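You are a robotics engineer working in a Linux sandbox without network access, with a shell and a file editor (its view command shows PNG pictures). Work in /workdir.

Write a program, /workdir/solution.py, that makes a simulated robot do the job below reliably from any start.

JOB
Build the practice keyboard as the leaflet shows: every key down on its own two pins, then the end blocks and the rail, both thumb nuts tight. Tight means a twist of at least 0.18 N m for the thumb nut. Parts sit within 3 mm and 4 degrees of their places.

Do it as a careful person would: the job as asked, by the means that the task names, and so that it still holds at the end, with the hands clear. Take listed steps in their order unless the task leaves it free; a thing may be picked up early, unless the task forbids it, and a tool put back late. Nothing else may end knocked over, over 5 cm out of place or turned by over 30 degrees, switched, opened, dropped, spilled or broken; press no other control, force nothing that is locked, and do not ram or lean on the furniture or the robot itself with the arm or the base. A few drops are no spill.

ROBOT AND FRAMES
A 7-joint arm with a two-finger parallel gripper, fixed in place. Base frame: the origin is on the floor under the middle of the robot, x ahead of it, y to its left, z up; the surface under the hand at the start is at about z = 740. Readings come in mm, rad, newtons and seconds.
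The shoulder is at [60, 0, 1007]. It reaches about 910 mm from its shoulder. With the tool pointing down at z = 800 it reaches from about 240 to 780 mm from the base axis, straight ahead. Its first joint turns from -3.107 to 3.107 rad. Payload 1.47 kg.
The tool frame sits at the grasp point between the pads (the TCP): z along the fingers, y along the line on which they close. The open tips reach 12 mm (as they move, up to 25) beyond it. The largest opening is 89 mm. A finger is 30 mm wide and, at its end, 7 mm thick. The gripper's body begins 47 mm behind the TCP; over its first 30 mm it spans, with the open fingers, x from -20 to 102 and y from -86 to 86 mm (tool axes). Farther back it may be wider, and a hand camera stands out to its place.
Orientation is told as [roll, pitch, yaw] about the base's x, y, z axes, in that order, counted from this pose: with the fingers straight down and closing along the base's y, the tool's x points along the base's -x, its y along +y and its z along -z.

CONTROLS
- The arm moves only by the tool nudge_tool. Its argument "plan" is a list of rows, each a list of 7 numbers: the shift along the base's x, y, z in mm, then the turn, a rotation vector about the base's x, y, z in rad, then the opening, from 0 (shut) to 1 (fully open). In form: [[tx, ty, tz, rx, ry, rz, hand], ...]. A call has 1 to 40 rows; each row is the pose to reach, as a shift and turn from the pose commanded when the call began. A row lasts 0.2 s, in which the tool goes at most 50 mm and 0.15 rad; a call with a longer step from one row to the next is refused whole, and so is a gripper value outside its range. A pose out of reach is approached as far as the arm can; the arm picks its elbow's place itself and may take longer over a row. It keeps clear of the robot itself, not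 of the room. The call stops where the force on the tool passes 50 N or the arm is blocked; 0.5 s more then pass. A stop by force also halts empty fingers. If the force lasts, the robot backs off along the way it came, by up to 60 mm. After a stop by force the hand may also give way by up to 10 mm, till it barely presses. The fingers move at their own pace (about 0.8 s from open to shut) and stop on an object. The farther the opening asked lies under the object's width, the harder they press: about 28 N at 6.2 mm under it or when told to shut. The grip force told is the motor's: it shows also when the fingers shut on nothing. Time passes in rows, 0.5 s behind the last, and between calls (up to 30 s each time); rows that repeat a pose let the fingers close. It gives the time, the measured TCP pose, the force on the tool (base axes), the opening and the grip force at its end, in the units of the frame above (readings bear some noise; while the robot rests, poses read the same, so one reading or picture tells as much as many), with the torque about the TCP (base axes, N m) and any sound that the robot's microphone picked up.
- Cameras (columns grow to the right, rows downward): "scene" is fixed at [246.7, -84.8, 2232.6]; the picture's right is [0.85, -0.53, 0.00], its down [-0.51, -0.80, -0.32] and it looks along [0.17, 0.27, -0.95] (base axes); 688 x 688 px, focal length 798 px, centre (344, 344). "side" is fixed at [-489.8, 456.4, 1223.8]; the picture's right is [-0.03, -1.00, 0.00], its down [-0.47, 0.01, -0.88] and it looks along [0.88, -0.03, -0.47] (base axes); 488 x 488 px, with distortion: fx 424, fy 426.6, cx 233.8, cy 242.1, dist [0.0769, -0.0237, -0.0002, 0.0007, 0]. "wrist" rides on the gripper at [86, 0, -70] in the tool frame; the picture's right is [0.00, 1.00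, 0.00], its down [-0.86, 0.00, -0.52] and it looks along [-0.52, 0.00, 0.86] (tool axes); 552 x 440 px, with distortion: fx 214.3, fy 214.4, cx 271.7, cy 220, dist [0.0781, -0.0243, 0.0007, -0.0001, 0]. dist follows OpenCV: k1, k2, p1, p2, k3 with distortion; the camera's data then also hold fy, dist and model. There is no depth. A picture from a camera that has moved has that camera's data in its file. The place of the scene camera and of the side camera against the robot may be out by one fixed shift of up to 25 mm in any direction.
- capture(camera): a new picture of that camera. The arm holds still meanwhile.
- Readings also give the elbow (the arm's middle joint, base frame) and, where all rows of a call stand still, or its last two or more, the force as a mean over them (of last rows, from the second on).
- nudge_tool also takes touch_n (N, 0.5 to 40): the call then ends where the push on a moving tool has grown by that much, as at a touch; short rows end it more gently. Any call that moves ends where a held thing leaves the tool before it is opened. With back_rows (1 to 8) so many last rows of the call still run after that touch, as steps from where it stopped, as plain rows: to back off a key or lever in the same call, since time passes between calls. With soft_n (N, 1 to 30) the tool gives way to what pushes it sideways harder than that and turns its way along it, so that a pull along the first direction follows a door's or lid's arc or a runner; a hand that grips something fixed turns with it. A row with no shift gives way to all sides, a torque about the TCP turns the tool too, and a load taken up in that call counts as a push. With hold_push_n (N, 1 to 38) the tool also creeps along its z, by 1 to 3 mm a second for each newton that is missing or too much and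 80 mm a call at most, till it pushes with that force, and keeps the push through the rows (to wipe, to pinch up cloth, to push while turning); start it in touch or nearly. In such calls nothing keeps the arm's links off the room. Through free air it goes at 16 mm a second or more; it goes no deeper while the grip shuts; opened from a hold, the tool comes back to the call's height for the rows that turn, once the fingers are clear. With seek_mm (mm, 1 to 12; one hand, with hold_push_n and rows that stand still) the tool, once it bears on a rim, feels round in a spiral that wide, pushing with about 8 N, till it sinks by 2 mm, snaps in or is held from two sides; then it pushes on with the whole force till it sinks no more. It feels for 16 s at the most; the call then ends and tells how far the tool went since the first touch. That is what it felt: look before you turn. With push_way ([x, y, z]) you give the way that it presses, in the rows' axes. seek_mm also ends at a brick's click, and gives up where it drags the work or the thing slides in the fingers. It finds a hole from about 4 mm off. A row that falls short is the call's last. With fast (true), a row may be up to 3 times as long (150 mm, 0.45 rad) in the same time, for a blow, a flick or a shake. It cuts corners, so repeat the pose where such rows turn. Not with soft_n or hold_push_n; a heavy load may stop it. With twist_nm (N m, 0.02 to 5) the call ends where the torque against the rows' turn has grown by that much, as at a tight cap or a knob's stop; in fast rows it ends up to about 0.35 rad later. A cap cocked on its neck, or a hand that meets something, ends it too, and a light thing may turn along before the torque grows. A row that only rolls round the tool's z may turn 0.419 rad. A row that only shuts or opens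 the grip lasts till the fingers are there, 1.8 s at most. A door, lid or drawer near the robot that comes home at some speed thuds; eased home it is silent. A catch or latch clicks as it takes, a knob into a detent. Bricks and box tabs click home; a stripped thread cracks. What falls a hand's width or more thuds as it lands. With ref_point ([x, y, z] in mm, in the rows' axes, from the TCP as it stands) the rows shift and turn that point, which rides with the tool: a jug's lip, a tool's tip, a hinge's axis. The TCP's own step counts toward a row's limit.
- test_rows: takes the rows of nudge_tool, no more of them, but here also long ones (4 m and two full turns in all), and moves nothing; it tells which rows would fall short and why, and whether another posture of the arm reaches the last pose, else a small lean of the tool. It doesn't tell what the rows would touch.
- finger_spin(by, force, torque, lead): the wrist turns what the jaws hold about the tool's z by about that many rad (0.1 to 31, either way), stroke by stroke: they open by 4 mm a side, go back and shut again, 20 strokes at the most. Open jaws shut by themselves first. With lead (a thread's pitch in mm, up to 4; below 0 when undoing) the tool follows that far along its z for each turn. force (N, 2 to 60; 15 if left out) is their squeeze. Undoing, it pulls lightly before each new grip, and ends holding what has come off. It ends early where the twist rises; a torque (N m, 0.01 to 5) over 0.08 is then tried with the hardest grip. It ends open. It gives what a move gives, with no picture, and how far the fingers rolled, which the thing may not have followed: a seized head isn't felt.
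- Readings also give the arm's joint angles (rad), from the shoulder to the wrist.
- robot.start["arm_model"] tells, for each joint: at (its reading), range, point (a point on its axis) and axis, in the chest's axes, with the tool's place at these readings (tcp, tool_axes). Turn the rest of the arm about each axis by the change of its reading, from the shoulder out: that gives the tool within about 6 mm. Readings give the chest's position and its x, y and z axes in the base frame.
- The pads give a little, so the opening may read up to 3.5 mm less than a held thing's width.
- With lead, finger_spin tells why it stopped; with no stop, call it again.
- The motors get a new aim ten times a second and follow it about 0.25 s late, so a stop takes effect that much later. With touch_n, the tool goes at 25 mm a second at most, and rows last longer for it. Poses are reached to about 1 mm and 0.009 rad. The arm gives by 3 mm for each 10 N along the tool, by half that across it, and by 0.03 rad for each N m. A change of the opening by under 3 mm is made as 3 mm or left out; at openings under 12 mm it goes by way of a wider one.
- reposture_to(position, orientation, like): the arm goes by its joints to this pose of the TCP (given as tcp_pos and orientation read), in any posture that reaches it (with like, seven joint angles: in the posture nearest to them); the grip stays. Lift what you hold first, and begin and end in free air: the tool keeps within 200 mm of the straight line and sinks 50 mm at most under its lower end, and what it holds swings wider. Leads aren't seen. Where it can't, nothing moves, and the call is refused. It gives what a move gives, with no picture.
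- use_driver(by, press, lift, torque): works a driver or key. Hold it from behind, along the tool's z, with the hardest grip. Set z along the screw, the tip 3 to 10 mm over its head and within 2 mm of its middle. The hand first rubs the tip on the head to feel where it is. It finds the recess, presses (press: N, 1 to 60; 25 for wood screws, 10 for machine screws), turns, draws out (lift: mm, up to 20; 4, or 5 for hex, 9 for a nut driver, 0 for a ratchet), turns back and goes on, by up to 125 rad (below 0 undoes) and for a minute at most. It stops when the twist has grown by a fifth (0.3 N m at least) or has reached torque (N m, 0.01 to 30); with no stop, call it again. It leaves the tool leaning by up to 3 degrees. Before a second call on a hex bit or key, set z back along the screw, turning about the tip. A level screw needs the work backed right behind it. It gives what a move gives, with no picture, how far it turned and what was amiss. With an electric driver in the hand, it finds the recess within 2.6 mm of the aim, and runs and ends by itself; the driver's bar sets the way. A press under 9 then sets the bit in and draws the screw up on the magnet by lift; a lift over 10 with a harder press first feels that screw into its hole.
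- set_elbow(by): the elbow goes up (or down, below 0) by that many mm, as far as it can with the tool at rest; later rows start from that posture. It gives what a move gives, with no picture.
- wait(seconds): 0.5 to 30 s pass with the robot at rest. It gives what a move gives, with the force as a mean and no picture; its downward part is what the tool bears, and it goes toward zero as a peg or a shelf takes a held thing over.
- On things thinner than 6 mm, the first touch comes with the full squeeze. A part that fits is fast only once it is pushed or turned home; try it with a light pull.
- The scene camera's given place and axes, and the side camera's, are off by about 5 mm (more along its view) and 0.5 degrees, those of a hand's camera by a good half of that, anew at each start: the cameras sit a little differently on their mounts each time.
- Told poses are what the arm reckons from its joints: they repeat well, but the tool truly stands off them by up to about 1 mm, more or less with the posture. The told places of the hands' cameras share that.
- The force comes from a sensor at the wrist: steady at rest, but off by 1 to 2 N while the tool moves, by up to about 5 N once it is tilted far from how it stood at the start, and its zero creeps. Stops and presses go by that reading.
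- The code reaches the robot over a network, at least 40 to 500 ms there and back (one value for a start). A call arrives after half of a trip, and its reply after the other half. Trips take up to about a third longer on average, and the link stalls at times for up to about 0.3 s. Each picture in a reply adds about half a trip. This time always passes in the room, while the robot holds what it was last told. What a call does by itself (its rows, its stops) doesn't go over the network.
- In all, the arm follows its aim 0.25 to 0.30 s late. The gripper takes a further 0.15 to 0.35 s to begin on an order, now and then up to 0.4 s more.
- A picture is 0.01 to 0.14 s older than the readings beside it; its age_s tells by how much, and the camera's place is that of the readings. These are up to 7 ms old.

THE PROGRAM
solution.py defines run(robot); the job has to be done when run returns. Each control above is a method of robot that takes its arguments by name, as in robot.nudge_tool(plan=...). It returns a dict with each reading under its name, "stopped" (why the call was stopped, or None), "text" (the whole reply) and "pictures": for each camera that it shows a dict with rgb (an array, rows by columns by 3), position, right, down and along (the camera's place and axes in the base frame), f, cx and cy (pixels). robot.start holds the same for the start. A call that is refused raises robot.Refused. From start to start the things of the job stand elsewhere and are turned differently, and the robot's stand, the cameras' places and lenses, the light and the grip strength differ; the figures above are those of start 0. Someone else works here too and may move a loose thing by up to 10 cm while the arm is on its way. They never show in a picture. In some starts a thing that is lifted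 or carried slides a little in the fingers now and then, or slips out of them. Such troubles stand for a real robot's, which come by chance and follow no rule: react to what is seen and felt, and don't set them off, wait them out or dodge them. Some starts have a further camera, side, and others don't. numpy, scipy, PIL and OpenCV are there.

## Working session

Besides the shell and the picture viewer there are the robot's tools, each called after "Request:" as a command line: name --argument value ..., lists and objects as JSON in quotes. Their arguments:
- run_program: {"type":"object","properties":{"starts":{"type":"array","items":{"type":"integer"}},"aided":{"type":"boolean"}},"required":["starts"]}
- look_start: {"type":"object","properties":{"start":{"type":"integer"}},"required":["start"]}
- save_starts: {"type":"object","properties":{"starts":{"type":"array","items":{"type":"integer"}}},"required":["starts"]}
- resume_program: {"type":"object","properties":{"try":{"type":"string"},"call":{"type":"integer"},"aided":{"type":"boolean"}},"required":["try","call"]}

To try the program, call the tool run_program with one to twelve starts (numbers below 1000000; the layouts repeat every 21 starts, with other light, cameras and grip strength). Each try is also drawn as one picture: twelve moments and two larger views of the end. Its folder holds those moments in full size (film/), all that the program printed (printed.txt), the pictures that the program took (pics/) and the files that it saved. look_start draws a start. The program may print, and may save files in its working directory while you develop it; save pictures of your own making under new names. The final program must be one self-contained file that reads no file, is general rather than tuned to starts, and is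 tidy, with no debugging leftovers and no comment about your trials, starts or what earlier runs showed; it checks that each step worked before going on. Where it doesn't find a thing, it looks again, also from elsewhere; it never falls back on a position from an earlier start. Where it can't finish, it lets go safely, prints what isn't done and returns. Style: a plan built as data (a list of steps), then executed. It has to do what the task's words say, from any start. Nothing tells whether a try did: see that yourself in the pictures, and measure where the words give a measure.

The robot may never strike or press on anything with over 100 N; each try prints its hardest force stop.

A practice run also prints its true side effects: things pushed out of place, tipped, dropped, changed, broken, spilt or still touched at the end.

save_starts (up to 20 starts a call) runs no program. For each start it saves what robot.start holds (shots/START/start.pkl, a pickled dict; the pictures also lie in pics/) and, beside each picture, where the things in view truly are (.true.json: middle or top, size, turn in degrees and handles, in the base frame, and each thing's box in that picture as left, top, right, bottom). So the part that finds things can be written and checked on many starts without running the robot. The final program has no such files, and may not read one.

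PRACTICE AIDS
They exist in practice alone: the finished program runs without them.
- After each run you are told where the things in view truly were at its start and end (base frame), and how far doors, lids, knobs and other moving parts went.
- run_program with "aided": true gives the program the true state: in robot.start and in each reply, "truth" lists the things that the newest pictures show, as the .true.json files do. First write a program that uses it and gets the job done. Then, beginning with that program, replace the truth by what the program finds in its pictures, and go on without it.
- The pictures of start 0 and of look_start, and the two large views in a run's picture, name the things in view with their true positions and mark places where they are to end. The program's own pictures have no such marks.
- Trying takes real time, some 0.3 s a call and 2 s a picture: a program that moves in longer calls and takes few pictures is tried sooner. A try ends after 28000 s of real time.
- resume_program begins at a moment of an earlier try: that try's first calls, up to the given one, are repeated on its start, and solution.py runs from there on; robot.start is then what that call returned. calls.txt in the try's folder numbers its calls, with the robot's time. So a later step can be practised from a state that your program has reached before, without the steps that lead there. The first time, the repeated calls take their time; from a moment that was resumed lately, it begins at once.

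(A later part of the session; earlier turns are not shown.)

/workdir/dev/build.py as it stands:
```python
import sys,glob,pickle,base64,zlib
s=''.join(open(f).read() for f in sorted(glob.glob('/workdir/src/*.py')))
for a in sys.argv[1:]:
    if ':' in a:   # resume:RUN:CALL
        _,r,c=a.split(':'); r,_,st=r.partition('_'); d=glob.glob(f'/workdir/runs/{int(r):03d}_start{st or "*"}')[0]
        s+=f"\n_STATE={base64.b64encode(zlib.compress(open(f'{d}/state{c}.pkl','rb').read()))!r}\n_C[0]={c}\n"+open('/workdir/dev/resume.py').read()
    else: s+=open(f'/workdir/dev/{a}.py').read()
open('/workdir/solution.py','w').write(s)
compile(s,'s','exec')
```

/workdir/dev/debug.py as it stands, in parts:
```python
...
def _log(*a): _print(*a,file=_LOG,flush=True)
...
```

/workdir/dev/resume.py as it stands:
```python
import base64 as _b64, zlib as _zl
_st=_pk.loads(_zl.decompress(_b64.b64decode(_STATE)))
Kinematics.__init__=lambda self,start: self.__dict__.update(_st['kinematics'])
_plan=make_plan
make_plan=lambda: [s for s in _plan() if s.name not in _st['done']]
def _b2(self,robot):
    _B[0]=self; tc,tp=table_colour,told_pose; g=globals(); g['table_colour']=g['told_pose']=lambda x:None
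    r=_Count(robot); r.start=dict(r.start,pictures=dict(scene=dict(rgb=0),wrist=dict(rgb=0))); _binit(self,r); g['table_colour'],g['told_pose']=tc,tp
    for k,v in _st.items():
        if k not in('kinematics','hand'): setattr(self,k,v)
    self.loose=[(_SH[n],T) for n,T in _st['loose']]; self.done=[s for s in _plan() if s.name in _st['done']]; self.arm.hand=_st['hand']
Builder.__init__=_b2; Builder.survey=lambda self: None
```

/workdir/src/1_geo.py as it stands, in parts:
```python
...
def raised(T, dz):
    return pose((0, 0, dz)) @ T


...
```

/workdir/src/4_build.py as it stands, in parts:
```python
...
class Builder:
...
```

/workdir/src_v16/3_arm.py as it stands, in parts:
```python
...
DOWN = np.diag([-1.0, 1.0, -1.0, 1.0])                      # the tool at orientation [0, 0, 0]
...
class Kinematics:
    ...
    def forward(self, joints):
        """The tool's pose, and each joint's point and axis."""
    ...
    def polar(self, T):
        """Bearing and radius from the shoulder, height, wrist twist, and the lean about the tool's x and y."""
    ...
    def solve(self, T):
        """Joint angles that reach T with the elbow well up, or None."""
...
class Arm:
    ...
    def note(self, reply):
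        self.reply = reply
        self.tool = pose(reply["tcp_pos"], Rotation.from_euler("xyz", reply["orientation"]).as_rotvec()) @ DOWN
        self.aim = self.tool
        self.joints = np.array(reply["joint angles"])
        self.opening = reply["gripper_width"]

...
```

Request:
run_program --starts '[0,2,5,6,12,13]'

```text
start 0: the program ran to its end; ended at 1806 s after 714 calls; force stops 0; side effects: none; picture: runs/018_start0/film.png
truly, at the start (base frame, mm): key bed middle [494.0, 298.0, 776.0], turned 48.0 degrees; red dot piano key middle [349.0, 390.0, 750.0], turned 140.0 degrees; orange dot piano key middle [648.0, 130.0, 750.0], turned 47.0 degrees; yellow dot piano key middle [552.0, 26.0, 750.0], turned 39.0 degrees; green dot piano key middle [396.0, 665.0, 750.0], turned -164.0 degrees; blue dot piano key middle [122.0, 333.0, 750.0], turned -133.0 degrees; purple dot piano key middle [619.0, 56.0, 750.0], turned 37.0 degrees; pink dot piano key middle [201.0, 469.0, 750.0], turned -112.0 degrees; wide red dot piano key middle [736.0, 213.0, 750.0], turned 57.0 degrees; black piano key middle [37.0, 533.0, 755.0], turned -9.0 degrees; black piano key middle [331.0, 517.0, 755.0], turned -165.0 degrees; black piano key middle [486.0, -26.0, 755.0], turned 29.0 degrees; black piano key middle [669.0, 182.0, 755.0], turned 40.0 degrees; black piano key middle [865.0, -12.0, 755.0], turned -180.0 degrees; end block middle [237.0, 736.0, 755.0], turned 113.0 degrees; end block middle [805.0, 95.0, 755.0], turned -45.0 degrees
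truly, at the end (base frame, mm): key bed middle [493.0, 298.0, 776.0], turned 47.0 degrees; red dot piano key middle [437.0, 238.0, 772.0], turned 47.0 degrees; orange dot piano key middle [454.0, 255.0, 772.0], turned 47.0 degrees; yellow dot piano key middle [470.0, 272.0, 772.0], turned 47.0 degrees; green dot piano key middle [485.0, 289.0, 772.0], turned 47.0 degrees; blue dot piano key middle [501.0, 306.0, 772.0], turned 47.0 degrees; purple dot piano key middle [517.0, 323.0, 772.0], turned 47.0 degrees; pink dot piano key middle [533.0, 341.0, 772.0], turned 47.0 degrees; wide red dot piano key middle [549.0, 358.0, 772.0], turned 47.0 degrees; black piano key middle [508.0, 352.0, 777.0], turned 47.0 degrees; black piano key middle [444.0, 282.0, 777.0], turned 48.0 degrees; black piano key middle [472.0, 313.0, 777.0], turned 47.0 degrees; black piano key middle [424.0, 262.0, 777.0], turned 48.0 degrees; black piano key middle [490.0, 333.0, 777.0], turned 47.0 degrees; end block middle [568.0, 379.0, 770.0], turned 47.0 degrees; end block middle [419.0, 216.0, 770.0], turned 48.0 degrees

start 2: the program ran to its end; ended at 1372 s after 588 calls; force stops 0; side effects: none; picture: runs/018_start2/film.png
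truly, at the start (base frame, mm): key bed middle [536.0, 87.0, 776.0], turned -86.0 degrees; red dot piano key middle [472.0, 382.0, 750.0], turned -171.0 degrees; orange dot piano key middle [590.0, -166.0, 750.0], turned 0.0 degrees; yellow dot piano key middle [456.0, -165.0, 750.0], turned 2.0 degrees; green dot piano key middle [514.0, 544.0, 750.0], turned 89.0 degrees; blue dot piano key middle [379.0, 308.0, 750.0], turned 2.0 degrees; purple dot piano key middle [501.0, -196.0, 750.0], turned 1.0 degrees; pink dot piano key middle [557.0, 408.0, 750.0], turned 171.0 degrees; wide red dot piano key middle [736.0, -203.0, 750.0], turned 93.0 degrees; black piano key middle [518.0, 252.0, 755.0], turned -90.0 degrees; black piano key middle [712.0, 303.0, 755.0], turned 168.0 degrees; black piano key middle [392.0, -320.0, 755.0], turned -158.0 degrees; black piano key middle [730.0, -47.0, 755.0], turned 0.0 degrees; black piano key middle [543.0, -139.0, 755.0], turned -4.0 degrees; end block middle [739.0, 545.0, 755.0], turned -111.0 degrees; end block middle [675.0, -412.0, 755.0], turned -87.0 degrees
truly, at the end (base frame, mm): key bed middle [535.0, 87.0, 776.0], turned -86.0 degrees; red dot piano key middle [529.0, 169.0, 772.0], turned -86.0 degrees; orange dot piano key middle [531.0, 145.0, 772.0], turned -86.0 degrees; yellow dot piano key middle [533.0, 122.0, 772.0], turned -86.0 degrees; green dot piano key middle [535.0, 98.0, 772.0], turned -86.0 degrees; blue dot piano key middle [536.0, 75.0, 772.0], turned -86.0 degrees; purple dot piano key middle [538.0, 52.0, 772.0], turned -86.0 degrees; pink dot piano key middle [540.0, 28.0, 772.0], turned -86.0 degrees; wide red dot piano key middle [541.0, 4.0, 772.0], turned -86.0 degrees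; black piano key middle [557.0, 162.0, 777.0], turned -86.0 degrees; black piano key middle [564.0, 65.0, 777.0], turned -86.0 degrees; black piano key middle [566.0, 38.0, 777.0], turned -86.0 degrees; black piano key middle [562.0, 92.0, 777.0], turned -86.0 degrees; black piano key middle [559.0, 133.0, 777.0], turned -86.0 degrees; end block middle [527.0, 197.0, 770.0], turned -86.0 degrees; end block middle [543.0, -23.0, 770.0], turned -86.0 degrees

start 5: the program ran to its end; ended at 1516 s after 588 calls; force stops 0; side effects: none; picture: runs/018_start5/film.png
truly, at the start (base frame, mm): key bed middle [500.0, 115.0, 776.0], turned -97.0 degrees; red dot piano key middle [404.0, 415.0, 750.0], turned 177.0 degrees; orange dot piano key middle [518.0, -178.0, 750.0], turned -3.0 degrees; yellow dot piano key middle [371.0, -209.0, 750.0], turned -13.0 degrees; green dot piano key middle [642.0, 440.0, 750.0], turned -84.0 degrees; blue dot piano key middle [292.0, 376.0, 750.0], turned 0.0 degrees; purple dot piano key middle [273.0, -189.0, 750.0], turned 163.0 degrees; pink dot piano key middle [470.0, 376.0, 750.0], turned 178.0 degrees; wide red dot piano key middle [651.0, -281.0, 750.0], turned -177.0 degrees; black piano key middle [345.0, 345.0, 755.0], turned -169.0 degrees; black piano key middle [517.0, 355.0, 755.0], turned -176.0 degrees; black piano key middle [345.0, -59.0, 755.0], turned -95.0 degrees; black piano key middle [664.0, -53.0, 755.0], turned 176.0 degrees; black piano key middle [445.0, -152.0, 755.0], turned -3.0 degrees; end block middle [567.0, 610.0, 755.0], turned -123.0 degrees; end block middle [522.0, -399.0, 755.0], turned 138.0 degrees
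truly, at the end (base frame, mm): key bed middle [500.0, 114.0, 776.0], turned -97.0 degrees; red dot piano key middle [510.0, 196.0, 772.0], turned -97.0 degrees; orange dot piano key middle [507.0, 172.0, 772.0], turned -98.0 degrees; yellow dot piano key middle [505.0, 149.0, 772.0], turned -97.0 degrees; green dot piano key middle [501.0, 126.0, 772.0], turned -97.0 degrees; blue dot piano key middle [498.0, 103.0, 772.0], turned -98.0 degrees; purple dot piano key middle [495.0, 79.0, 772.0], turned -98.0 degrees; pink dot piano key middle [492.0, 56.0, 772.0], turned -97.0 degrees; wide red dot piano key middle [490.0, 33.0, 772.0], turned -97.0 degrees; black piano key middle [520.0, 61.0, 777.0], turned -97.0 degrees; black piano key middle [526.0, 114.0, 777.0], turned -97.0 degrees; black piano key middle [535.0, 183.0, 777.0], turned -97.0 degrees; black piano key middle [532.0, 155.0, 777.0], turned -97.0 degrees; black piano key middle [523.0, 88.0, 777.0], turned -97.0 degrees; end block middle [485.0, 5.0, 770.0], turned -97.0 degrees; end block middle [513.0, 223.0, 770.0], turned -97.0 degrees

start 6: the program ran to its end; ended at 1301 s after 680 calls; force stops 0; side effects: kb block1 is still touched; picture: runs/018_start6/film.png
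truly, at the start (base frame, mm): key bed middle [413.0, 438.0, 776.0], turned -45.0 degrees; red dot piano key middle [208.0, 588.0, 750.0], turned -157.0 degrees; orange dot piano key middle [589.0, 271.0, 750.0], turned 44.0 degrees; yellow dot piano key middle [283.0, 225.0, 750.0], turned 51.0 degrees; green dot piano key middle [246.0, 682.0, 750.0], turned -135.0 degrees; blue dot piano key middle [20.0, 535.0, 750.0], turned 26.0 degrees; purple dot piano key middle [762.0, 35.0, 750.0], turned -99.0 degrees; pink dot piano key middle [77.0, 695.0, 750.0], turned 139.0 degrees; wide red dot piano key middle [680.0, 300.0, 750.0], turned 43.0 degrees; black piano key middle [132.0, 441.0, 755.0], turned 152.0 degrees; black piano key middle [294.0, 759.0, 755.0], turned -135.0 degrees; black piano key middle [478.0, 89.0, 755.0], turned 49.0 degrees; black piano key middle [562.0, 216.0, 755.0], turned 64.0 degrees; black piano key middle [487.0, 199.0, 755.0], turned 58.0 degrees; end block middle [3.0, 739.0, 755.0], turned -41.0 degrees; end block middle [873.0, 166.0, 755.0], turned -154.0 degrees
truly, at the end (base frame, mm): key bed middle [412.0, 438.0, 776.0], turned -45.0 degrees; red dot piano key middle [355.0, 497.0, 772.0], turned -45.0 degrees; orange dot piano key middle [371.0, 480.0, 772.0], turned -45.0 degrees; yellow dot piano key middle [388.0, 464.0, 772.0], turned -45.0 degrees; green dot piano key middle [404.0, 446.0, 772.0], turned -45.0 degrees; blue dot piano key middle [421.0, 430.0, 772.0], turned -45.0 degrees; purple dot piano key middle [437.0, 413.0, 772.0], turned -45.0 degrees; pink dot piano key middle [454.0, 397.0, 772.0], turned -45.0 degrees; wide red dot piano key middle [471.0, 380.0, 772.0], turned -45.0 degrees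; black piano key middle [428.0, 459.0, 777.0], turned -45.0 degrees; black piano key middle [448.0, 440.0, 777.0], turned -45.0 degrees; black piano key middle [466.0, 421.0, 777.0], turned -45.0 degrees; black piano key middle [400.0, 489.0, 777.0], turned -45.0 degrees; black piano key middle [380.0, 508.0, 777.0], turned -45.0 degrees; end block middle [334.0, 516.0, 770.0], turned -45.0 degrees; end block middle [472.0, 168.0, 851.0], turned -80.0 degrees

start 12: the program ran to its end; ended at 2215 s after 833 calls; force stops 0; side effects: none; picture: runs/018_start12/film.png
truly, at the start (base frame, mm): key bed middle [472.0, 337.0, 776.0], turned -132.0 degrees; red dot piano key middle [205.0, 496.0, 750.0], turned 12.0 degrees; orange dot piano key middle [643.0, 192.0, 750.0], turned 44.0 degrees; yellow dot piano key middle [506.0, 47.0, 750.0], turned 45.0 degrees; green dot piano key middle [281.0, 589.0, 750.0], turned -128.0 degrees; blue dot piano key middle [158.0, 393.0, 750.0], turned -127.0 degrees; purple dot piano key middle [573.0, 50.0, 750.0], turned 51.0 degrees; pink dot piano key middle [111.0, 768.0, 750.0], turned -73.0 degrees; wide red dot piano key middle [715.0, 210.0, 750.0], turned 48.0 degrees; black piano key middle [83.0, 540.0, 755.0], turned -39.0 degrees; black piano key middle [318.0, 691.0, 755.0], turned -12.0 degrees; black piano key middle [505.0, -48.0, 755.0], turned -102.0 degrees; black piano key middle [778.0, 259.0, 755.0], turned -144.0 degrees; black piano key middle [606.0, 172.0, 755.0], turned 43.0 degrees; end block middle [141.0, 665.0, 755.0], turned -47.0 degrees; end block middle [760.0, 31.0, 755.0], turned -39.0 degrees
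truly, at the end (base frame, mm): key bed middle [470.0, 339.0, 776.0], turned -132.0 degrees; red dot piano key middle [525.0, 400.0, 772.0], turned -132.0 degrees; orange dot piano key middle [509.0, 383.0, 772.0], turned -132.0 degrees; yellow dot piano key middle [493.0, 365.0, 772.0], turned -132.0 degrees; green dot piano key middle [478.0, 348.0, 772.0], turned -132.0 degrees; blue dot piano key middle [462.0, 331.0, 772.0], turned -132.0 degrees; purple dot piano key middle [446.0, 313.0, 772.0], turned -132.0 degrees; pink dot piano key middle [431.0, 296.0, 772.0], turned -132.0 degrees; wide red dot piano key middle [415.0, 279.0, 772.0], turned -132.0 degrees; black piano key middle [456.0, 285.0, 777.0], turned -132.0 degrees; black piano key middle [492.0, 324.0, 777.0], turned -132.0 degrees; black piano key middle [474.0, 304.0, 777.0], turned -132.0 degrees; black piano key middle [519.0, 355.0, 777.0], turned -132.0 degrees; black piano key middle [538.0, 376.0, 777.0], turned -132.0 degrees; end block middle [396.0, 258.0, 770.0], turned -132.0 degrees; end block middle [544.0, 421.0, 770.0], turned -132.0 degrees

start 13: the program ran to its end; ended at 1619 s after 741 calls; force stops 0; side effects: none; picture: runs/018_start13/film.png
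truly, at the start (base frame, mm): key bed middle [537.0, -43.0, 776.0], turned 86.0 degrees; red dot piano key middle [435.0, 220.0, 750.0], turned -177.0 degrees; orange dot piano key middle [602.0, -326.0, 750.0], turned -166.0 degrees; yellow dot piano key middle [338.0, -314.0, 750.0], turned -4.0 degrees; green dot piano key middle [578.0, 235.0, 750.0], turned -9.0 degrees; blue dot piano key middle [265.0, 215.0, 750.0], turned 179.0 degrees; purple dot piano key middle [397.0, -318.0, 750.0], turned -2.0 degrees; pink dot piano key middle [334.0, 338.0, 750.0], turned 2.0 degrees; wide red dot piano key middle [801.0, -305.0, 750.0], turned 69.0 degrees; black piano key middle [615.0, 491.0, 755.0], turned 19.0 degrees; black piano key middle [495.0, 232.0, 755.0], turned 163.0 degrees; black piano key middle [283.0, -341.0, 755.0], turned 3.0 degrees; black piano key middle [526.0, -483.0, 755.0], turned -62.0 degrees; black piano key middle [501.0, -299.0, 755.0], turned 33.0 degrees; end block middle [542.0, 366.0, 755.0], turned -90.0 degrees; end block middle [609.0, -564.0, 755.0], turned -88.0 degrees
truly, at the end (base frame, mm): key bed middle [537.0, -43.0, 776.0], turned 86.0 degrees; red dot piano key middle [530.0, -125.0, 772.0], turned 86.0 degrees; orange dot piano key middle [532.0, -102.0, 772.0], turned 85.0 degrees; yellow dot piano key middle [535.0, -79.0, 772.0], turned 86.0 degrees; green dot piano key middle [536.0, -55.0, 772.0], turned 86.0 degrees; blue dot piano key middle [538.0, -31.0, 772.0], turned 86.0 degrees; purple dot piano key middle [540.0, -8.0, 772.0], turned 85.0 degrees; pink dot piano key middle [542.0, 15.0, 772.0], turned 85.0 degrees; wide red dot piano key middle [543.0, 38.0, 772.0], turned 86.0 degrees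; black piano key middle [615.0, 491.0, 755.0], turned 19.0 degrees; black piano key middle [508.0, -86.0, 777.0], turned 86.0 degrees; black piano key middle [511.0, -45.0, 777.0], turned 86.0 degrees; black piano key middle [526.0, -483.0, 755.0], turned -62.0 degrees; black piano key middle [506.0, -114.0, 777.0], turned 86.0 degrees; end block middle [542.0, 366.0, 755.0], turned -90.0 degrees; end block middle [609.0, -564.0, 755.0], turned -88.0 degrees
```

```bash
cd /workdir && python3 dev/rep.py 18 | cut -c1-700
```

```text
## 018_start0

  : reposture
  key C@15: reposture | DROP 28 | NOTE found 10 C 2.36 [360.0, 383.0, 1.0] up [-0.0, -0.0, 1.0] yaw -129 s 8
  key F@121: SLID [-0.0, -2.0, 2.5] [-0.049, 0.0, -0.001] opening 12.0 view 39
  key G@167: 47 sightings | DROP 178 | NOTE found 50 G 2.1 [125.0, 336.0, 1.0] up [-0.03, -0.0, 1.0] yaw -43 s 9
  key F sharp@354: SLID [0.1, 0.2, 1.8] [0.002, -0.0, 0.002] opening 12.0 view 100
  key G sharp@381: reposture | DROP 396 | NOTE found 107 black key 1.39 [837.0, -64.0, 1.0] up [-0.0, 0.01, 1.0] yaw -53 s 7 | reposture | SLID [0.1, 0.9, 1.5] [0.012, 0.0, 0.001] opening 12.0 view 122
  left end block@487: DROP 499 | NOTE found 135 end block 2.1 [803.0, 99.0, -0.0] up [0.01, -0.02, 1.0] yaw -134 s 6 | SLID [0.3, -2.0, 0.5] [-0.007, 0.001, 0.004] opening 30.0 view 148
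  right end block@559: SLID [0.6, -2.2, 1.7] [-0.016, 0.001, 0.003] opening 30.0 view 155 | reached 29.6 k0 | reached 22.7 k1 | SLID [0.0, 2.2, 1.0] [0.018, 0.0, 0.001] opening 30.0 view 164
  rail@616: SLID [0.1, -1.4, 0.7] [0.002, 0.001, 0.001] opening 22.0 view 171
  left thumb nut@645: 18.1 | 15.7 | 6.31T | 0.0T
  right thumb nut@677: SLID [0.0, 0.8, -2.9] [0.009, -0.0, -0.0] opening 24.0 view 183 | reached 69.6 k0 | reached 64.7 k1 | 18.8 | 15.7 | 3.17T | 0.01T
  seats 18 max miss 1.3 min share 0.65 proud -1.0 1.1  last right thumb nut call 677 t 1576.3 real 1795 | The keyboard is built.
## 018_start12

  key E@76: DROP 86 | NOTE found 25 E 2.12 [511.0, 52.0, 0.0] up [0.07, -0.01, 1.0] yaw 135 s 9
  key G@153: 43 sightings
  key B@207: 60 sightings | SLID [-0.2, -1.1, -5.1] [-0.062, -0.0, 0.001] opening 22.3 view 65 | SLID [0.1, -0.7, -1.8] [-0.012, -0.0, -0.001] opening 22.3 view 67 | 70 sightings | 73 sightings
  key D sharp@328: SLID [-0.1, -0.3, -2.4] [-0.032, 0.0, -0.0] opening 11.9 view 103
  key F sharp@374: DROP 395 | reposture | NOTE found 115 black key 1.55 [269.0, 459.0, 0.0] up [0.02, 0.0, 1.0] yaw 66 s 9
  left end block@487: ('it is not felt down in its seat',) 1116.9 call 517 | NOTE found 148 end block 1.04 [542.0, 417.0, 16.0] up [0.24, 0.0, 0.97] yaw -42 s 9 | NOTE take for rest [0] [0.71, 649.84, 802.1, 1.44, -0.24, 0.0] 29.6 | NOTE found 155 end block 2.2 [675.0, 278.0, 1.0] up [0.05, -0.01, 1.0] yaw -149 s 8 | ('it is not felt down in its seat',) 1280.4 call 578 | NOTE found 166 end block 0.98 [542.0, 417.0, 16.0] up [0.3, 0.01, 0.95] yaw -42 s 11 | NOTE take for rest [0] [0.72, 649.9, 804.08, -1.69, 0.22, -0.01] 29.6 | NOTE found 173 end block 2.26 [672.0, 279.0, 1.0] up [0.08, 0.0, 1.0] yaw -149 s 9 | ('it is not felt down in its seat',) 1448.2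 call 642 | NOTE found 184 end block 0.
  right end block@702: reached 58.2 k0 | reached 35.7 k1 | reached 21.5 k2 | SLID [-0.4, -0.7, -1.6] [-0.025, -0.002, -0.004] opening 29.9 view 210
  rail@743: SLID [0.1, 0.7, -4.7] [0.04, 0.0, 0.002] opening 22.0 view 215
  left thumb nut@769: 18.8 | 15.5 | 4.73T | 0.01T
  right thumb nut@800: 18.5 | 15.7 | 3.84T | 0.01T
  seats 21 max miss 1.44 min share 0.61 proud 1.5 3.1  last right thumb nut call 800 t 1985.6 real 2231 | The keyboard is built.
## 018_start13

  : reposture
  key E@71: 22 sightings | 23 sightings | reposture
  key high C@206: reposture
  key C sharp@254: SLID [-0.1, 0.2, 2.4] [-0.005, 0.001, 0.004] opening 12.1 view 73
  key F sharp@313: ('a pose is out of reach',) 634.4 call 324 | NOTE found 90 black key 1.34 [336.0, -288.0, 1.0] up [0.02, -0.01, 1.0] yaw -50 s 8 | ('a pose is out of reach',) 701.4 call 352 | NOTE found 99 black key 1.42 [320.0, -273.0, 0.0] up [0.02, -0.0, 1.0] yaw -50 s 10 | reposture | SLID [0.0, 0.7, 1.4] [0.018, -0.001, 0.002] opening 12.1 view 107 | ('a pose is out of reach',) 792.0 call 393 | NOTE found 110 black key -0.43 [510.0, -57.0, 25.0] up [-0.47, -0.01, 0.88] yaw 176 s 9 | reposture | reposture | reposture | reposture | reposture | ! 864.5 call 425 [travel, lookouts]  ["out of reach, approached as far as the arm can: row 14 (row 14: the arm would meet the robo | reposture |
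  seats 10 max miss 0.99 min share 0.71 proud 0.3 1.2  last key F sharp call 313 t 612.8 real 592 | Not done: key F sharp, key G sharp, key A sharp, left end bl
## 018_start2

  key C@14: reached 43.5 k0 | reached 22.6 k1
  key A@158: 45 sightings
  left end block@387: SLID [0.0, 2.5, 0.0] [-0.0, 0.0, 0.002] opening 30.0 view 110 | reposture | SLID [0.0, -1.6, 0.0] [0.0, 0.0, 0.001] opening 30.0 view 118
  right end block@440: reposture
  rail@497: 138 sightings | 139 sightings
  left thumb nut@526: 19.0 | 15.7 | 3.19T | 0.01T
  right thumb nut@556: 19.1 | 15.7 | 2.56T | 0.01T
  seats 18 max miss 1.17 min share 0.72 proud 0.5 1.3  last right thumb nut call 556 t 1159.5 real 1315 | The keyboard is built.
## 018_start5

  key C@15: ('it is no longer where it was seen',) 51.0 call 20
  key F@100: reposture | reposture
  key G@150: 45 sightings
  left end block@386: SLID [-0.0, -1.8, 0.0] [0.0, -0.0, -0.0] opening 29.9 view 114 | reached 70.8 k0 | SLID [0.0, 1.9, 0.0] [-0.0, 0.0, -0.001] opening 29.9 view 115 | reached 22.0 k1 | SLID [-0.0, 2.2, 0.0] [0.0, -0.0, 0.0] opening 29.9 view 116
  right end block@418: 118 sightings | 129 sightings | SLID [-0.0, -2.2, 0.0] [-0.0, -0.0, -0.006] opening 29.9 view 133 | reached 69.3 k0 | reached 21.6 k1 | SLID [-0.3, 0.8, 2.2] [-0.008, -0.001, -0.002] opening 29.9 view 142
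  left thumb nut@521: 19.0 | 15.7 | 3.19T | 5.76T
  right thumb nut@551: 19.0 | 15.7 | 3.19T | 3.42T
  seats 18 max miss 1.43 min share 0.63 proud -0.6 0.7  last right thumb nut call 551 t 1272.9 real 1519 | The keyboard is built.
## 018_start6

  key C@15: reached 43.9 k0 | reached 23.4 k1
  key E@74: ('it is no longer where it was seen',) 153.0 call 79 | 27 sightings | 28 sightings
  key F@113: reached 43.6 k0 | reached 30.1 k1
  key C sharp@254: SLID [-0.1, 0.5, 1.5] [0.02, 0.001, 0.001] opening 12.0 view 74
  key F sharp@304: reposture | SLID [-0.1, 1.3, 1.3] [0.021, 0.001, 0.001] opening 12.0 view 90
  key G sharp@333: DROP 343 | NOTE found 95 black key 1.19 [301.0, 762.0, -0.0] up [-0.02, 0.01, 1.0] yaw -54 s 6
  key A sharp@405: DROP 415 | NOTE found 115 black key 2.3 [466.0, 67.0, 8.0] up [1.0, 0.01, -0.1] yaw 149 s 8 | NOTE take for rest [4] [0.21, 374.35, 771.08, 0.75, -0.0, 0.79] 20.0 | NOTE take for rest [0] [0.39, 552.79, 849.57, 0.74, -0.0, -0.79] 12.1 | reposture | reposture | reposture | reposture | reposture | reposture | NOTE found 127 black key 1.42 [464.0, 160.0, -0.0] up [-0.01, -0.0, 1.0] yaw -170 s 10
  right end block@565: 154 sightings | 166 sightings | reposture | SLID [0.1, 3.9, -3.8] [-0.066, -0.0, -0.003] opening 30.1 view 170 | reposture | reposture | SLID [-0.1, -0.9, -3.2] [-0.041, 0.001, 0.002] opening 30.1 view 172 | reposture | reposture | reposture | reposture | reposture | reposture | SLID [-0.1, -2.4, -9.8] [-0.139, -0.0, 0.001] opening 30.1 view 175 | ('there is no free place to put it down',) 1242.6 call 634 | ('there is no free place to put it down',) 1244.9 call 636 | ('there is no free place to put it down',) 1247.3 call 638 | ('there is no free place to put it down',) 1249.6 call 640 | ('there is no free place to put it down',)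 1252.3 call 642 | ('there is no free pla
  seats 14 max miss 0.81 min share 0.77 proud -0.5 0.4  last right end block call 565 t 1098.6 real 1070 | Not done: right end block, rail, left thumb nut, right thumb
```

```bash
cd /workdir
grep -E "rolled" runs/018_start5/log.txt | cut -c1-230; echo; awk '/== step key C call/,/== step key G sharp/' runs/018_start13/log.txt | grep -E "== step|TROUBLE|travel 1 \[-0\.[0-3][0-9]*, 4[0-9][0-9].*(3\.[01]|2\.9)|settle|!" | grep -v press_home | cut -c1-150 | head -70
```

```text
      ! 1097.0 call 540 ['fit', 'carry_out']  ['fingers rolled: 19.024', 'strokes: 7'] [570.5 217.8 830.2] [1.1, -1.1, 0.1] 37.3
      ! 1159.3 call 541 ['fit', 'carry_out']  ['fingers rolled: 15.708', 'strokes: 6'] [570.6 217.6 827.9] [1.3, -1.0, 0.0] 37.3
      ! 1201.1 call 542 ['fit', 'carry_out'] the twist at the wrist rose to the torque asked for ['fingers rolled: 3.194', 'strokes: 5'] [571.  217.3 827.6] [1.1, -0.8, 0.2] 36.8
      ! 1258.0 call 543 ['fit', 'carry_out'] the twist at the wrist rose to the torque asked for ['fingers rolled: 5.76', 'strokes: 7'] [570.6 217.1 826.3] [0.9, -1.1, 0.3] 37.5
      ! 1371.9 call 574 ['fit', 'carry_out']  ['fingers rolled: 19.024', 'strokes: 7'] [543.5  -1.6 830.7] [0.7, -1.1, 0.3] 37.3
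      ! 1434.8 call 575 ['fit', 'carry_out']  ['fingers rolled: 15.708', 'strokes: 6'] [543.4  -2.3 828.5] [0.6, -1.1, 0.5] 37.5
      ! 1468.3 call 576 ['fit', 'carry_out'] the twist at the wrist rose to the torque asked for ['fingers rolled: 3.194', 'strokes: 4'] [542.7  -2.1 827.5] [0.9, -1.3, 0.2] 37.5
      ! 1496.5 call 577 ['fit', 'carry_out'] the twist at the wrist rose to the torque asked for ['fingers rolled: 3.421', 'strokes: 4'] [542.9  -2.3 827.5] [1.3, -1.0, 0.4] 37.5

== step key C call 15 t 37.0 real 35
      travel 1 [-0.27, 487.95, 858.9, 2.95, -0.0, 0.0] dq [0.3, 0.0, -0.3, -0.0, 0.1, 0.0, -0.1]
      settle 3 [[0.11, 0.28], [0.1, 0.05]]
      travel 1 [-0.27, 487.89, 874.16, 2.95, -0.0, 0.0] dq [0.3, 0.0, -0.3, 0.0, 0.1, -0.0, -0.1]
== step key D call 43 t 87.7 real 82
      travel 1 [-0.21, 483.25, 858.8, 3.01, -0.0, 0.0] dq [0.1, 0.0, -0.2, -0.0, 0.0, 0.0, -0.0]
      settle 3 [[0.0, -0.16], [-0.02, -0.39]]
      travel 1 [-0.21, 483.16, 874.16, 3.0, -0.0, 0.0] dq [0.2, 0.0, -0.2, -0.0, 0.0, 0.0, -0.0]
== step key E call 71 t 137.1 real 131
      travel 1 [-0.15, 479.75, 859.91, 3.06, -0.0, 0.0] dq [-0.4, -0.0, 0.4, 0.0, -0.1, -0.0, 0.1]
      settle 0 [[0.11, -0.16], [0.12, 0.11]]
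      travel 1 [-0.15, 480.08, 874.16, 3.06, -0.0, 0.0] dq [-0.4, -0.0, 0.4, 0.0, -0.1, -0.0, 0.1]
== step key F call 102 t 204.6 real 195
      travel 1 [-0.12, 478.59, 862.89, 3.09, -0.0, 0.0] dq [-0.3, -0.0, 0.3, 0.0, -0.1, -0.0, 0.1]
      settle 1 [[-0.04, 0.18], [-0.05, 0.11]]
      travel 1 [-0.13, 479.37, 874.16, 3.09, -0.0, 0.0] dq [-0.4, -0.0, 0.4, 0.0, -0.1, -0.0, 0.1]
== step key G call 128 t 258.8 real 247
      travel 1 [-0.07, 478.82, 859.15, -3.13, -0.0, 0.0] dq [0.2, -0.0, -0.2, 0.0, 0.1, -0.0, -0.1]
      settle 0 [[-0.01, -0.35], [-0.0, -0.25]]
      travel 1 [-0.07, 478.57, 874.16, -3.14, -0.0, 0.0] dq [0.3, -0.1, -0.4, 0.0, 0.1, -0.0, -0.1]
== step key A call 153 t 308.6 real 294
      travel 1 [-0.01, 479.0, 858.83, -3.08, -0.0, 0.0] dq [-0.0, -0.0, 0.0, 0.0, -0.0, -0.0, -0.0]
      settle 3 [[0.22, -0.1], [0.22, 0.08]]
      travel 1 [-0.01, 479.84, 874.16, -3.08, -0.0, 0.0] dq [0.1, -0.0, -0.1, 0.0, 0.0, -0.0, -0.0]
== step key B call 181 t 357.1 real 341
      settle 0 [[0.16, -0.01], [0.17, 0.09]]
== step key high C call 206 t 401.2 real 385
      ! 449.3 call 226 ['feel_to', 'put_down'] stopped in row 20: touch [] [ 348.2 -531.1  769.1] [-0.5, 1.1, 1.4] 22.2
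      settle 0 [[-0.05, -0.35], [-0.05, -0.42]]
== step key C sharp call 254 t 510.2 real 480
      settle 6 [[-0.11, 0.01], [-0.11, -0.03]]
      travel 1 [-0.25, 459.2, 874.16, 2.97, -0.0, 0.0] dq [0.1, 0.0, -0.1, -0.0, 0.0, 0.0, -0.0]
== step key D sharp call 286 t 566.9 real 541
      travel 1 [-0.19, 465.6, 866.17, 3.04, -0.0, 0.0] dq [-0.2, -0.0, 0.2, 0.0, -0.0, -0.0, 0.0]
      settle 2 [[0.08, -0.24], [0.08, -0.26]]
      ! 598.2 call 304 ['feel_to', 'lower'] stopped in row 21: touch [] [517.5 -86.5 810.4] [-0.4, 0.0, -1.2] 12.1
      travel 1 [-0.19, 455.5, 874.16, 3.03, -0.0, 0.0] dq [-0.4, -0.0, 0.4, 0.0, -0.0, -0.0, 0.0]
== step key F sharp call 313 t 612.8 real 592
      TROUBLE ('a pose is out of reach',) 634.4 call 324
      ! 652.5 call 331 ['feel_to', 'put_down'] stopped in row 20: touch [] [ 330.1 -280.8  780.6] [-0.1, 0.4, 0.0] 12.1
      TROUBLE ('a pose is out of reach',) 701.4 call 352
      ! 715.8 call 359 ['feel_to', 'put_down'] stopped in row 19: touch [] [ 314.  -265.4  779.7] [-0.3, 0.5, -0.3] 12.1
      settle 1 [[-0.17, 0.11], [-0.18, 0.03]]
      TROUBLE ('a pose is out of reach',) 792.0 call 393
      travel 1 [-0.19, 417.89, 872.9, 2.21, -0.0, -0.15] dq [0.7, -0.0, -0.7, 0.0, -0.1, -0.0, 0.1]
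      travel 1 [-0.18, 487.66, 872.9, 0.72, -0.0, -0.15] dq [0.6, 0.1, -0.6, -0.0, 0.2, 0.0, -0.1]
      travel 1 [-0.03, 491.63, 872.9, -0.73, -0.0, -0.15] dq [0.3, 0.0, -0.4, 0.0, 0.1, -0.0, -0.1]
      travel 1 [-0.0, 422.7, 872.9, -2.2, -0.0, -0.15] dq [0.3, -0.0, -0.3, 0.0, -0.0, 0.0, 0.0]
      ! 864.5 call 425 ['travel', 'lookouts']  ["out of reach, approached as far as the arm can: row 14 (row 14: the arm would meet the robot's body; 
      TROUBLE ('the black key is nowhere to be seen',) 884.5 call 433
      travel 1 [-0.03, 491.63, 872.9, -0.73, -0.0, -0.15] dq [0.1, -0.0, -0.1, 0.0, 0.0, -0.0, -0.0]
      travel 1 [-0.18, 487.66, 872.9, 0.72, -0.0, -0.15] dq [0.3, 0.0, -0.3, -0.0, 0.1, 0.0, -0.1]
      travel 1 [-0.19, 417.89, 872.9, 2.21, -0.0, -0.15] dq [0.3, -0.0, -0.3, 0.0, -0.0, -0.0, 0.0]
      ! 973.9 call 468 ['travel', 'lookouts']  ["out of reach, approached as far as the arm can: row 14 (row 14: the arm would meet the robot's body; 
      ! 975.1 call 469 ['travel', 'lookouts']  ["out of reach, approached as far as the arm can: row 2 (row 2: the arm would meet the robot's body; sh
      ! 976.3 call 470 ['travel', 'lookouts']  ["out of reach, approached as far as the arm can: row 2 (row 2: the arm would meet the robot's body; sh
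      TROUBLE ('the arm does not get there',) 976.3 call 470
      travel 1 [-0.03, 491.63, 872.9, -0.73, -0.0, -0.15] dq [0.1, 0.0, -0.1, -0.0, 0.0, 0.0, -0.0]
      travel 1 [-0.18, 487.66, 872.9, 0.72, -0.0, -0.15] dq [0.3, 0.0, -0.3, -0.0, 0.1, 0.0, -0.1]
      travel 1 [-0.19, 417.89, 872.9, 2.21, -0.0, -0.15] dq [0.3, -0.0, -0.3, 0.0, -0.0, -0.0, 0.0]
      ! 1058.8 call 504 ['travel', 'lookouts']  ["out of reach, approached as far as the arm can: row 14 (row 14: the arm would meet the robot's body;
      ! 1060.4 call 505 ['travel', 'lookouts']  ['out of reach, approached as far as the arm can: row 4 (row 4: joint 1, 3 at its end (1 is at the sho
      ! 1061.7 call 506 ['straighten', 'travel']  ['out of reach, approached as far as the arm can: row 2 (row 2: joint 1, 3 at its end (1 is at the s
      ! 1062.9 call 507 ['travel', 'lookouts']  ['out of reach, approached as far as the arm can: row 2 (row 2: joint 1, 3 at its end (1 is at the sho
      TROUBLE ('the arm does not get there',) 1062.9 call 507
      travel 1 [-0.03, 491.63, 872.9, -0.73, -0.0, -0.15] dq [0.1, 0.0, -0.1, -0.0, 0.0, 0.0, -0.0]
      travel 1 [-0.18, 487.66, 872.9, 0.72, -0.0, -0.15] dq [0.3, 0.0, -0.3, -0.0, 0.1, 0.0, -0.1]
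      travel 1 [-0.19, 417.89, 872.9, 2.21, -0.0, -0.15] dq [0.3, -0.0, -0.3, -0.0, -0.0, -0.0, 0.0]
      ! 1145.5 call 541 ['travel', 'lookouts']  ["out of reach, approached as far as the arm can: row 14 (row 14: the arm would meet the robot's body;
      ! 1146.7 call 542 ['travel', 'lookouts']  ["out of reach, approached as far as the arm can: row 2 (row 2: the arm would meet the robot's body; s
```

```bash
cd /workdir && awk '/== step right end block/,0' runs/018_start6/log.txt | grep -v "^    view\|fit .* measure_held" | cut -c1-190 | head -60
```

```text
== step right end block call 565 t 1098.6 real 1070
      travel 1 [1.57, 380.0, 1049.8, 0.0, -0.0, 0.45] dq [-0.2, -0.0, 0.2, -0.0, 0.2, 0.0, -0.1]
      travel 1 [0.07, 380.0, 1049.8, 0.0, -0.0, 0.45] dq [0.3, -0.0, -0.3, -0.0, -0.3, 0.0, 0.2]
      travel 1 [0.82, 330.0, 1049.8, 0.0, -0.0, 0.45] dq [0.0, 0.0, -0.0, -0.0, -0.0, 0.0, 0.0]
      travel 1 [1.57, 600.0, 1049.8, 0.0, -0.0, 0.45] dq [-0.4, 0.0, 0.4, -0.0, -0.1, 0.0, 0.0]
      travel 1 [0.07, 600.0, 1049.8, 0.0, -0.0, 0.45] dq [0.4, 0.0, -0.4, -0.0, 0.1, 0.0, -0.0]
      travel 1 [1.17, 480.0, 1049.8, 0.0, -0.0, 0.45] dq [-0.1, -0.0, 0.1, -0.0, 0.1, 0.0, -0.0]
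      travel 1 [0.47, 480.0, 1049.8, 0.0, -0.0, 0.45] dq [0.2, -0.0, -0.2, -0.0, -0.1, 0.0, 0.1]
      travel 1 [1.57, 380.0, 1049.8, 0.0, -0.0, 0.45] dq [-0.2, -0.0, 0.2, -0.0, 0.2, 0.0, -0.2]
      travel 1 [0.07, 380.0, 1049.8, 0.0, -0.0, 0.45] dq [0.3, -0.0, -0.2, -0.0, -0.2, 0.0, 0.2]
      travel 1 [0.82, 330.0, 1049.8, 0.0, -0.0, 0.45] dq [0.0, -0.0, -0.0, -0.0, -0.0, -0.0, 0.0]
      travel 1 [1.57, 600.0, 1049.8, 0.0, -0.0, 0.45] dq [-0.3, 0.0, 0.4, 0.0, -0.0, -0.0, 0.0]
      travel 1 [0.07, 600.0, 1049.8, 0.0, -0.0, 0.45] dq [0.3, 0.0, -0.3, -0.0, 0.0, 0.0, -0.0]
      travel 1 [0.19, 794.43, 861.18, -0.0, -0.0, 0.55] dq [0.1, 0.0, -0.1, -0.0, 0.2, 0.0, -0.1]
      fit 167 measure_loose end block [-0.85, 0.56, -0.5, -0.04, -0.0, 0.15] 0.86
      fit 167 measure_loose end block [0.92, -4.72, -0.55, 0.02, -0.01, 0.08] 0.99
      travel 1 [0.2, 795.1, 861.18, -0.0, -0.0, 0.55] dq [0.1, 0.0, -0.1, -0.0, 0.2, 0.0, -0.1]
      fit 168 measure_loose end block [-0.62, 0.57, 0.57, -0.04, 0.0, 0.34] 0.84
      fit 168 measure_loose end block [0.73, -4.69, 0.31, -0.04, -0.02, 0.35] 1.0
      reposture [0.7, 1.2, -0.8, 0.8, 0.1, 0.8, 1.2] [0.4, 1.1, -0.0, 0.8, -0.7, 0.9, 1.4]
       -> [0.4, 1.1, -0.0, 0.7, -0.7, 0.9, 1.4]
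      travel 3 [0.3, 807.36, 874.8, 0.96, 0.1, 0.73] dq [0.0, -0.0, -0.1, 0.0, 0.0, -0.0, -0.0]
      fit 169 take end block [0.85, 0.69, -0.03, -0.23, 0.0, 0.01] 1.0
      SLID [0.1, 3.9, -3.8] [-0.066, -0.0, -0.003] opening 30.1 view 170
      reposture [0.1, 0.4, 0.2, 2.0, -2.5, -0.0, 2.3] [0.4, 0.3, -0.1, 2.4, -0.0, -0.3, 0.1]
       -> [0.1, 0.4, 0.2, 2.0, -2.5, -0.0, 2.3]
      reposture [0.1, 0.4, 0.2, 2.0, -2.5, -0.0, 2.3] [0.4, 0.3, -0.1, 2.4, -0.0, -0.3, 0.1]
       -> [0.1, 0.4, 0.2, 2.0, -2.5, -0.0, 2.3]
      travel 5 [0.36, 591.55, 874.8, 0.01, 0.0, 0.8] dq [-0.4, 0.0, 0.3, -0.4, -2.4, 0.3, 2.3]
      SLID [-0.1, -0.9, -3.2] [-0.041, 0.001, 0.002] opening 30.1 view 172
      reposture [-0.4, 0.1, 0.8, 2.3, -2.8, 0.1, 2.7] [0.3, -0.2, 0.0, 2.6, -0.1, -0.1, 0.1]
       -> [-0.4, 0.1, 0.8, 2.3, -2.8, 0.1, 2.7]
      reposture [-0.4, 0.1, 0.8, 2.3, -2.8, 0.1, 2.7] [0.3, -0.2, 0.0, 2.6, -0.1, -0.1, 0.1]
       -> [-0.4, 0.1, 0.8, 2.3, -2.8, 0.1, 2.7]
      travel 5 [0.36, 505.02, 874.8, 0.01, -0.0, 0.84] dq [-0.8, -0.0, 0.8, -0.4, -2.9, 0.7, 2.8]
      reposture [-1.5, 0.4, 2.1, 1.8, -0.3, 1.6, 0.3] [0.4, -0.2, -0.0, 1.8, -0.0, 1.5, 0.0]
       -> [-1.5, 0.4, 2.1, 1.8, -0.3, 1.6, 0.3]
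      reposture [-1.6, 0.3, 2.2, 1.8, -0.3, 1.5, 0.2] [0.4, -0.2, -0.0, 1.8, -0.0, 1.5, 0.0]
       -> [-1.6, 0.3, 2.2, 1.8, -0.3, 1.5, 0.2]
      travel 7 [0.35, 418.88, 874.8, 0.0, -0.0, 0.84] dq [-2.1, 0.5, 1.9, -0.3, -2.5, 0.9, 2.1]
      reposture [-1.5, 0.3, 2.2, 1.8, -0.3, 1.5, 0.5] [0.4, -0.2, -0.0, 1.8, -0.0, 1.5, 0.3]
       -> [-1.5, 0.3, 2.2, 1.8, -0.3, 1.5, 0.5]
      reposture [-1.6, 0.3, 2.2, 1.8, -0.2, 1.5, 0.5] [0.4, -0.2, -0.0, 1.8, -0.0, 1.5, 0.3]
       -> [-1.6, 0.3, 2.2, 1.8, -0.2, 1.5, 0.5]
      travel 7 [0.44, 358.67, 874.8, 0.26, -0.0, 0.84] dq [-2.5, 1.0, 2.5, 0.1, 0.2, 0.3, -0.4]
      SLID [-0.1, -2.4, -9.8] [-0.139, -0.0, 0.001] opening 30.1 view 175
      TROUBLE ('there is no free place to put it down',) 1242.6 call 634
right end block: there is no free place to put it down
      TROUBLE ('there is no free place to put it down',) 1244.9 call 636
right end block: there is no free place to put it down
      TROUBLE ('there is no free place to put it down',) 1247.3 call 638
right end block: there is no free place to put it down
      TROUBLE ('there is no free place to put it down',) 1249.6 call 640
right end block: there is no free place to put it down
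      TROUBLE ('there is no free place to put it down',) 1252.3 call 642
right end block: there is no free place to put it down
      TROUBLE ('there is no free place to put it down',) 1254.8 call 644
right end block: there is no free place to put it down
      TROUBLE ('there is no free place to put it down',) 1257.4 call 646
right end block: there is no free place to put it down
```

```bash
cd /workdir && grep -A1 "reposture" runs/018_start13/log.txt | grep -v "^--" | sed -n 7,40p | cut -c1-110; grep "robot's body" runs/018_start13/log.txt | head -1 | cut -c1-500; cat > dev/x_post.py <<'EOF'

def run(robot):
    B=Builder(robot); A=B.arm; K=B.kinematics; _log('limits',K.limits.round(2).tolist())
    def rp(T,q):
        o=Rotation.from_matrix((T@DOWN)[:3,:3]).as_euler("xyz")
        try: A.note(B.robot.reposture_to(position=T[:3,3].tolist(),orientation=o.tolist(),like=list(map(float,q)))); _log('  ok',A.joints.round(1).tolist()); return True
        except robot.Refused as e: _log('  refused',str(e)[:300]); return False
    for q in ([0.1,0.4,0.2,2.0,-2.5,0.0,2.3],[-1.5,0.4,2.1,1.8,-0.3,1.6,0.3],[-0.4,0.4,-0.3,1.1,-3.0,-1.7,2.7]):
        q=np.array(q,float); q[1]-=0.35; q[3]-=0.1; _log('want',q.tolist())
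        for s in np.linspace(0,1,5)[1:] if 1 else [1]:
            q0=A.joints if s==0.25 else q0
            qq=q0+(q-q0)*s
            if K.forward(qq)[0][2,3]>950: rp(K.forward(qq)[0],qq)
        _log(' at',K.polar(A.tool).round(2).tolist())
        T=raised(A.tool,20); j=K.solve(T); _log(' back',None if j is None else j.round(1).tolist())
        if j is not None and not rp(T,j):
            q0=A.joints
            for s in (0.33,0.67,1): qq=q0+(j-q0)*s; _log('  step',K.polar(K.forward(qq)[0]).round(2).tolist()); rp(K.forward(qq)[0],qq)
EOF
python3 dev/build.py debug resume:14_17:17 x_post
```

```text
      reposture [-1.9, -0.8, 1.6, 2.1, 0.9, 1.2, 2.5] [-0.1, 0.1, 0.0, 2.2, -0.0, 0.9, 2.8]
       -> [-0.1, 0.1, -0.0, 2.2, 0.0, 0.9, 2.8]
      reposture [1.9, -1.4, -2.0, 1.1, -1.8, 0.5, 0.9] [-0.6, 1.0, 0.0, 1.3, 0.0, -0.0, -0.0]
       -> [1.9, -1.4, -2.0, 1.1, -1.8, 0.5, 0.9]
      reposture [1.9, -1.4, -2.0, 1.1, -1.8, 0.5, 0.9] [-0.6, 1.0, 0.0, 1.3, 0.0, -0.0, -0.0]
       -> [1.9, -1.4, -2.0, 1.1, -1.8, 0.5, 0.9]
      reposture [2.3, -1.4, -1.9, 0.7, -1.6, 0.6, 0.5] [-0.5, 1.1, 0.0, 0.8, 0.0, 0.3, -0.0]
       -> [2.3, -1.4, -1.9, 0.7, -1.6, 0.6, 0.5]
      reposture [2.3, -1.4, -1.9, 0.7, -1.6, 0.6, 0.5] [-0.5, 1.1, 0.0, 0.8, 0.0, 0.3, -0.0]
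       -> [2.3, -1.4, -1.9, 0.7, -1.6, 0.6, 0.5]
      reposture [0.2, -1.0, -0.7, 2.5, -0.9, 1.2, 0.7] [-0.9, -0.7, 0.0, 2.5, 0.0, 0.9, -0.0]
       -> [-0.8, -0.7, -0.0, 2.5, -0.0, 0.9, 0.0]
      reposture [1.5, 0.9, -2.4, 2.3, -2.2, -1.3, 2.1] [-0.1, -0.9, 0.0, 2.6, -0.0, 1.0, 0.0]
       -> [-0.1, -0.9, 0.0, 2.6, -0.0, 1.0, 0.0]
      reposture [0.7, 0.5, -0.8, 1.8, -2.9, -0.9, 0.7] [0.0, -0.1, -0.0, 2.4, -0.2, 0.8, -2.0]
       -> [0.1, -0.1, -0.1, 2.4, -0.2, 0.8, -2.0]
      reposture [1.9, -1.4, -2.0, 1.1, -1.8, 0.5, 0.9] [-0.6, 1.0, 0.0, 1.3, 0.0, -0.0, -0.0]
       -> [1.9, -1.4, -2.0, 1.1, -1.8, 0.5, 0.9]
      reposture [1.9, -1.4, -2.0, 1.1, -1.8, 0.5, 0.9] [-0.6, 1.0, 0.0, 1.3, 0.0, -0.0, -0.0]
       -> [1.9, -1.4, -2.0, 1.1, -1.8, 0.5, 0.9]
      reposture [2.3, -1.4, -1.9, 0.7, -1.6, 0.6, 0.5] [-0.5, 1.1, 0.0, 0.8, 0.0, 0.3, -0.0]
       -> [2.3, -1.4, -1.9, 0.7, -1.6, 0.6, 0.5]
      reposture [2.3, -1.5, -1.9, 0.7, -1.6, 0.6, 0.5] [-0.5, 1.1, 0.0, 0.8, 0.0, 0.3, -0.0]
       -> [2.3, -1.5, -1.9, 0.7, -1.6, 0.6, 0.5]
      reposture [0.2, -1.0, -0.7, 2.5, -0.9, 1.2, 0.7] [-0.9, -0.7, 0.0, 2.5, 0.0, 0.9, -0.0]
       -> [-0.8, -0.7, -0.0, 2.5, -0.0, 0.9, 0.0]
      reposture [1.8, 0.3, -1.8, 2.4, 0.2, 0.7, -2.3] [0.1, -0.2, 0.0, 2.2, -0.1, 1.1, -2.1]
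       -> [0.1, -0.2, -0.0, 2.2, -0.1, 1.1, -2.1]
      reposture [1.9, -1.4, -2.0, 1.1, -1.8, 0.5, 0.9] [-0.6, 1.0, 0.0, 1.3, 0.0, -0.0, -0.0]
       -> [1.9, -1.4, -2.0, 1.1, -1.8, 0.5, 0.9]
      reposture [1.9, -1.4, -2.0, 1.1, -1.8, 0.5, 0.9] [-0.6, 1.0, 0.0, 1.3, 0.0, -0.0, -0.0]
       -> [1.9, -1.4, -2.0, 1.1, -1.8, 0.5, 0.9]
      reposture [2.3, -1.4, -1.9, 0.7, -1.6, 0.6, 0.5] [-0.5, 1.1, 0.0, 0.8, 0.0, 0.3, -0.0]
       -> [2.3, -1.4, -1.9, 0.7, -1.6, 0.6, 0.5]
      ! 864.5 call 425 ['travel', 'lookouts']  ["out of reach, approached as far as the arm can: row 14 (row 14: the arm would meet the robot's body; short by 36.0 mm and 0.0 rad)"] [ 356.3 -158.2  913.5] [-0.6, -0.1, -0.8] 88.9
```

Request:
resume_program --try "014_start17" --call 17

```text
start 17: the program ran to its end; ended at 71 s after 14 calls; force stops 0; side effects: none; picture: runs/019_start17/film.png
truly, at the start (base frame, mm): key bed middle [260.0, -421.0, 776.0], turned -132.0 degrees; red dot piano key middle [404.0, -165.0, 750.0], turned 135.0 degrees; orange dot piano key middle [83.0, -623.0, 750.0], turned -32.0 degrees; yellow dot piano key middle [-7.0, -489.0, 750.0], turned -48.0 degrees; green dot piano key middle [626.0, -368.0, 750.0], turned 122.0 degrees; blue dot piano key middle [460.0, -16.0, 750.0], turned 118.0 degrees; purple dot piano key middle [11.0, -538.0, 750.0], turned -47.0 degrees; pink dot piano key middle [452.0, -196.0, 750.0], turned 140.0 degrees; wide red dot piano key middle [153.0, -699.0, 750.0], turned -46.0 degrees; black piano key middle [331.0, -160.0, 755.0], turned -64.0 degrees; black piano key middle [470.0, -328.0, 755.0], turned 174.0 degrees; black piano key middle [-23.0, -443.0, 755.0], turned -41.0 degrees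; black piano key middle [132.0, -660.0, 755.0], turned -50.0 degrees; black piano key middle [60.0, -553.0, 755.0], turned -42.0 degrees; end block middle [655.0, -101.0, 755.0], turned -8.0 degrees; end block middle [-82.0, -698.0, 755.0], turned -136.0 degrees
truly, at the end (base frame, mm): key bed middle [260.0, -421.0, 776.0], turned -132.0 degrees; red dot piano key middle [404.0, -165.0, 750.0], turned 135.0 degrees; orange dot piano key middle [83.0, -623.0, 750.0], turned -32.0 degrees; yellow dot piano key middle [-7.0, -489.0, 750.0], turned -48.0 degrees; green dot piano key middle [626.0, -368.0, 750.0], turned 122.0 degrees; blue dot piano key middle [460.0, -16.0, 750.0], turned 118.0 degrees; purple dot piano key middle [11.0, -538.0, 750.0], turned -47.0 degrees; pink dot piano key middle [452.0, -196.0, 750.0], turned 140.0 degrees; wide red dot piano key middle [153.0, -699.0, 750.0], turned -46.0 degrees; black piano key middle [331.0, -160.0, 755.0], turned -64.0 degrees; black piano key middle [470.0, -328.0, 755.0], turned 174.0 degrees; black piano key middle [-23.0, -443.0, 755.0], turned -41.0 degrees; black piano key middle [132.0, -660.0, 755.0], turned -50.0 degrees; black piano key middle [60.0, -553.0, 755.0], turned -42.0 degrees; end block middle [655.0, -101.0, 755.0], turned -8.0 degrees; end block middle [-82.0, -698.0, 755.0], turned -136.0 degrees
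```

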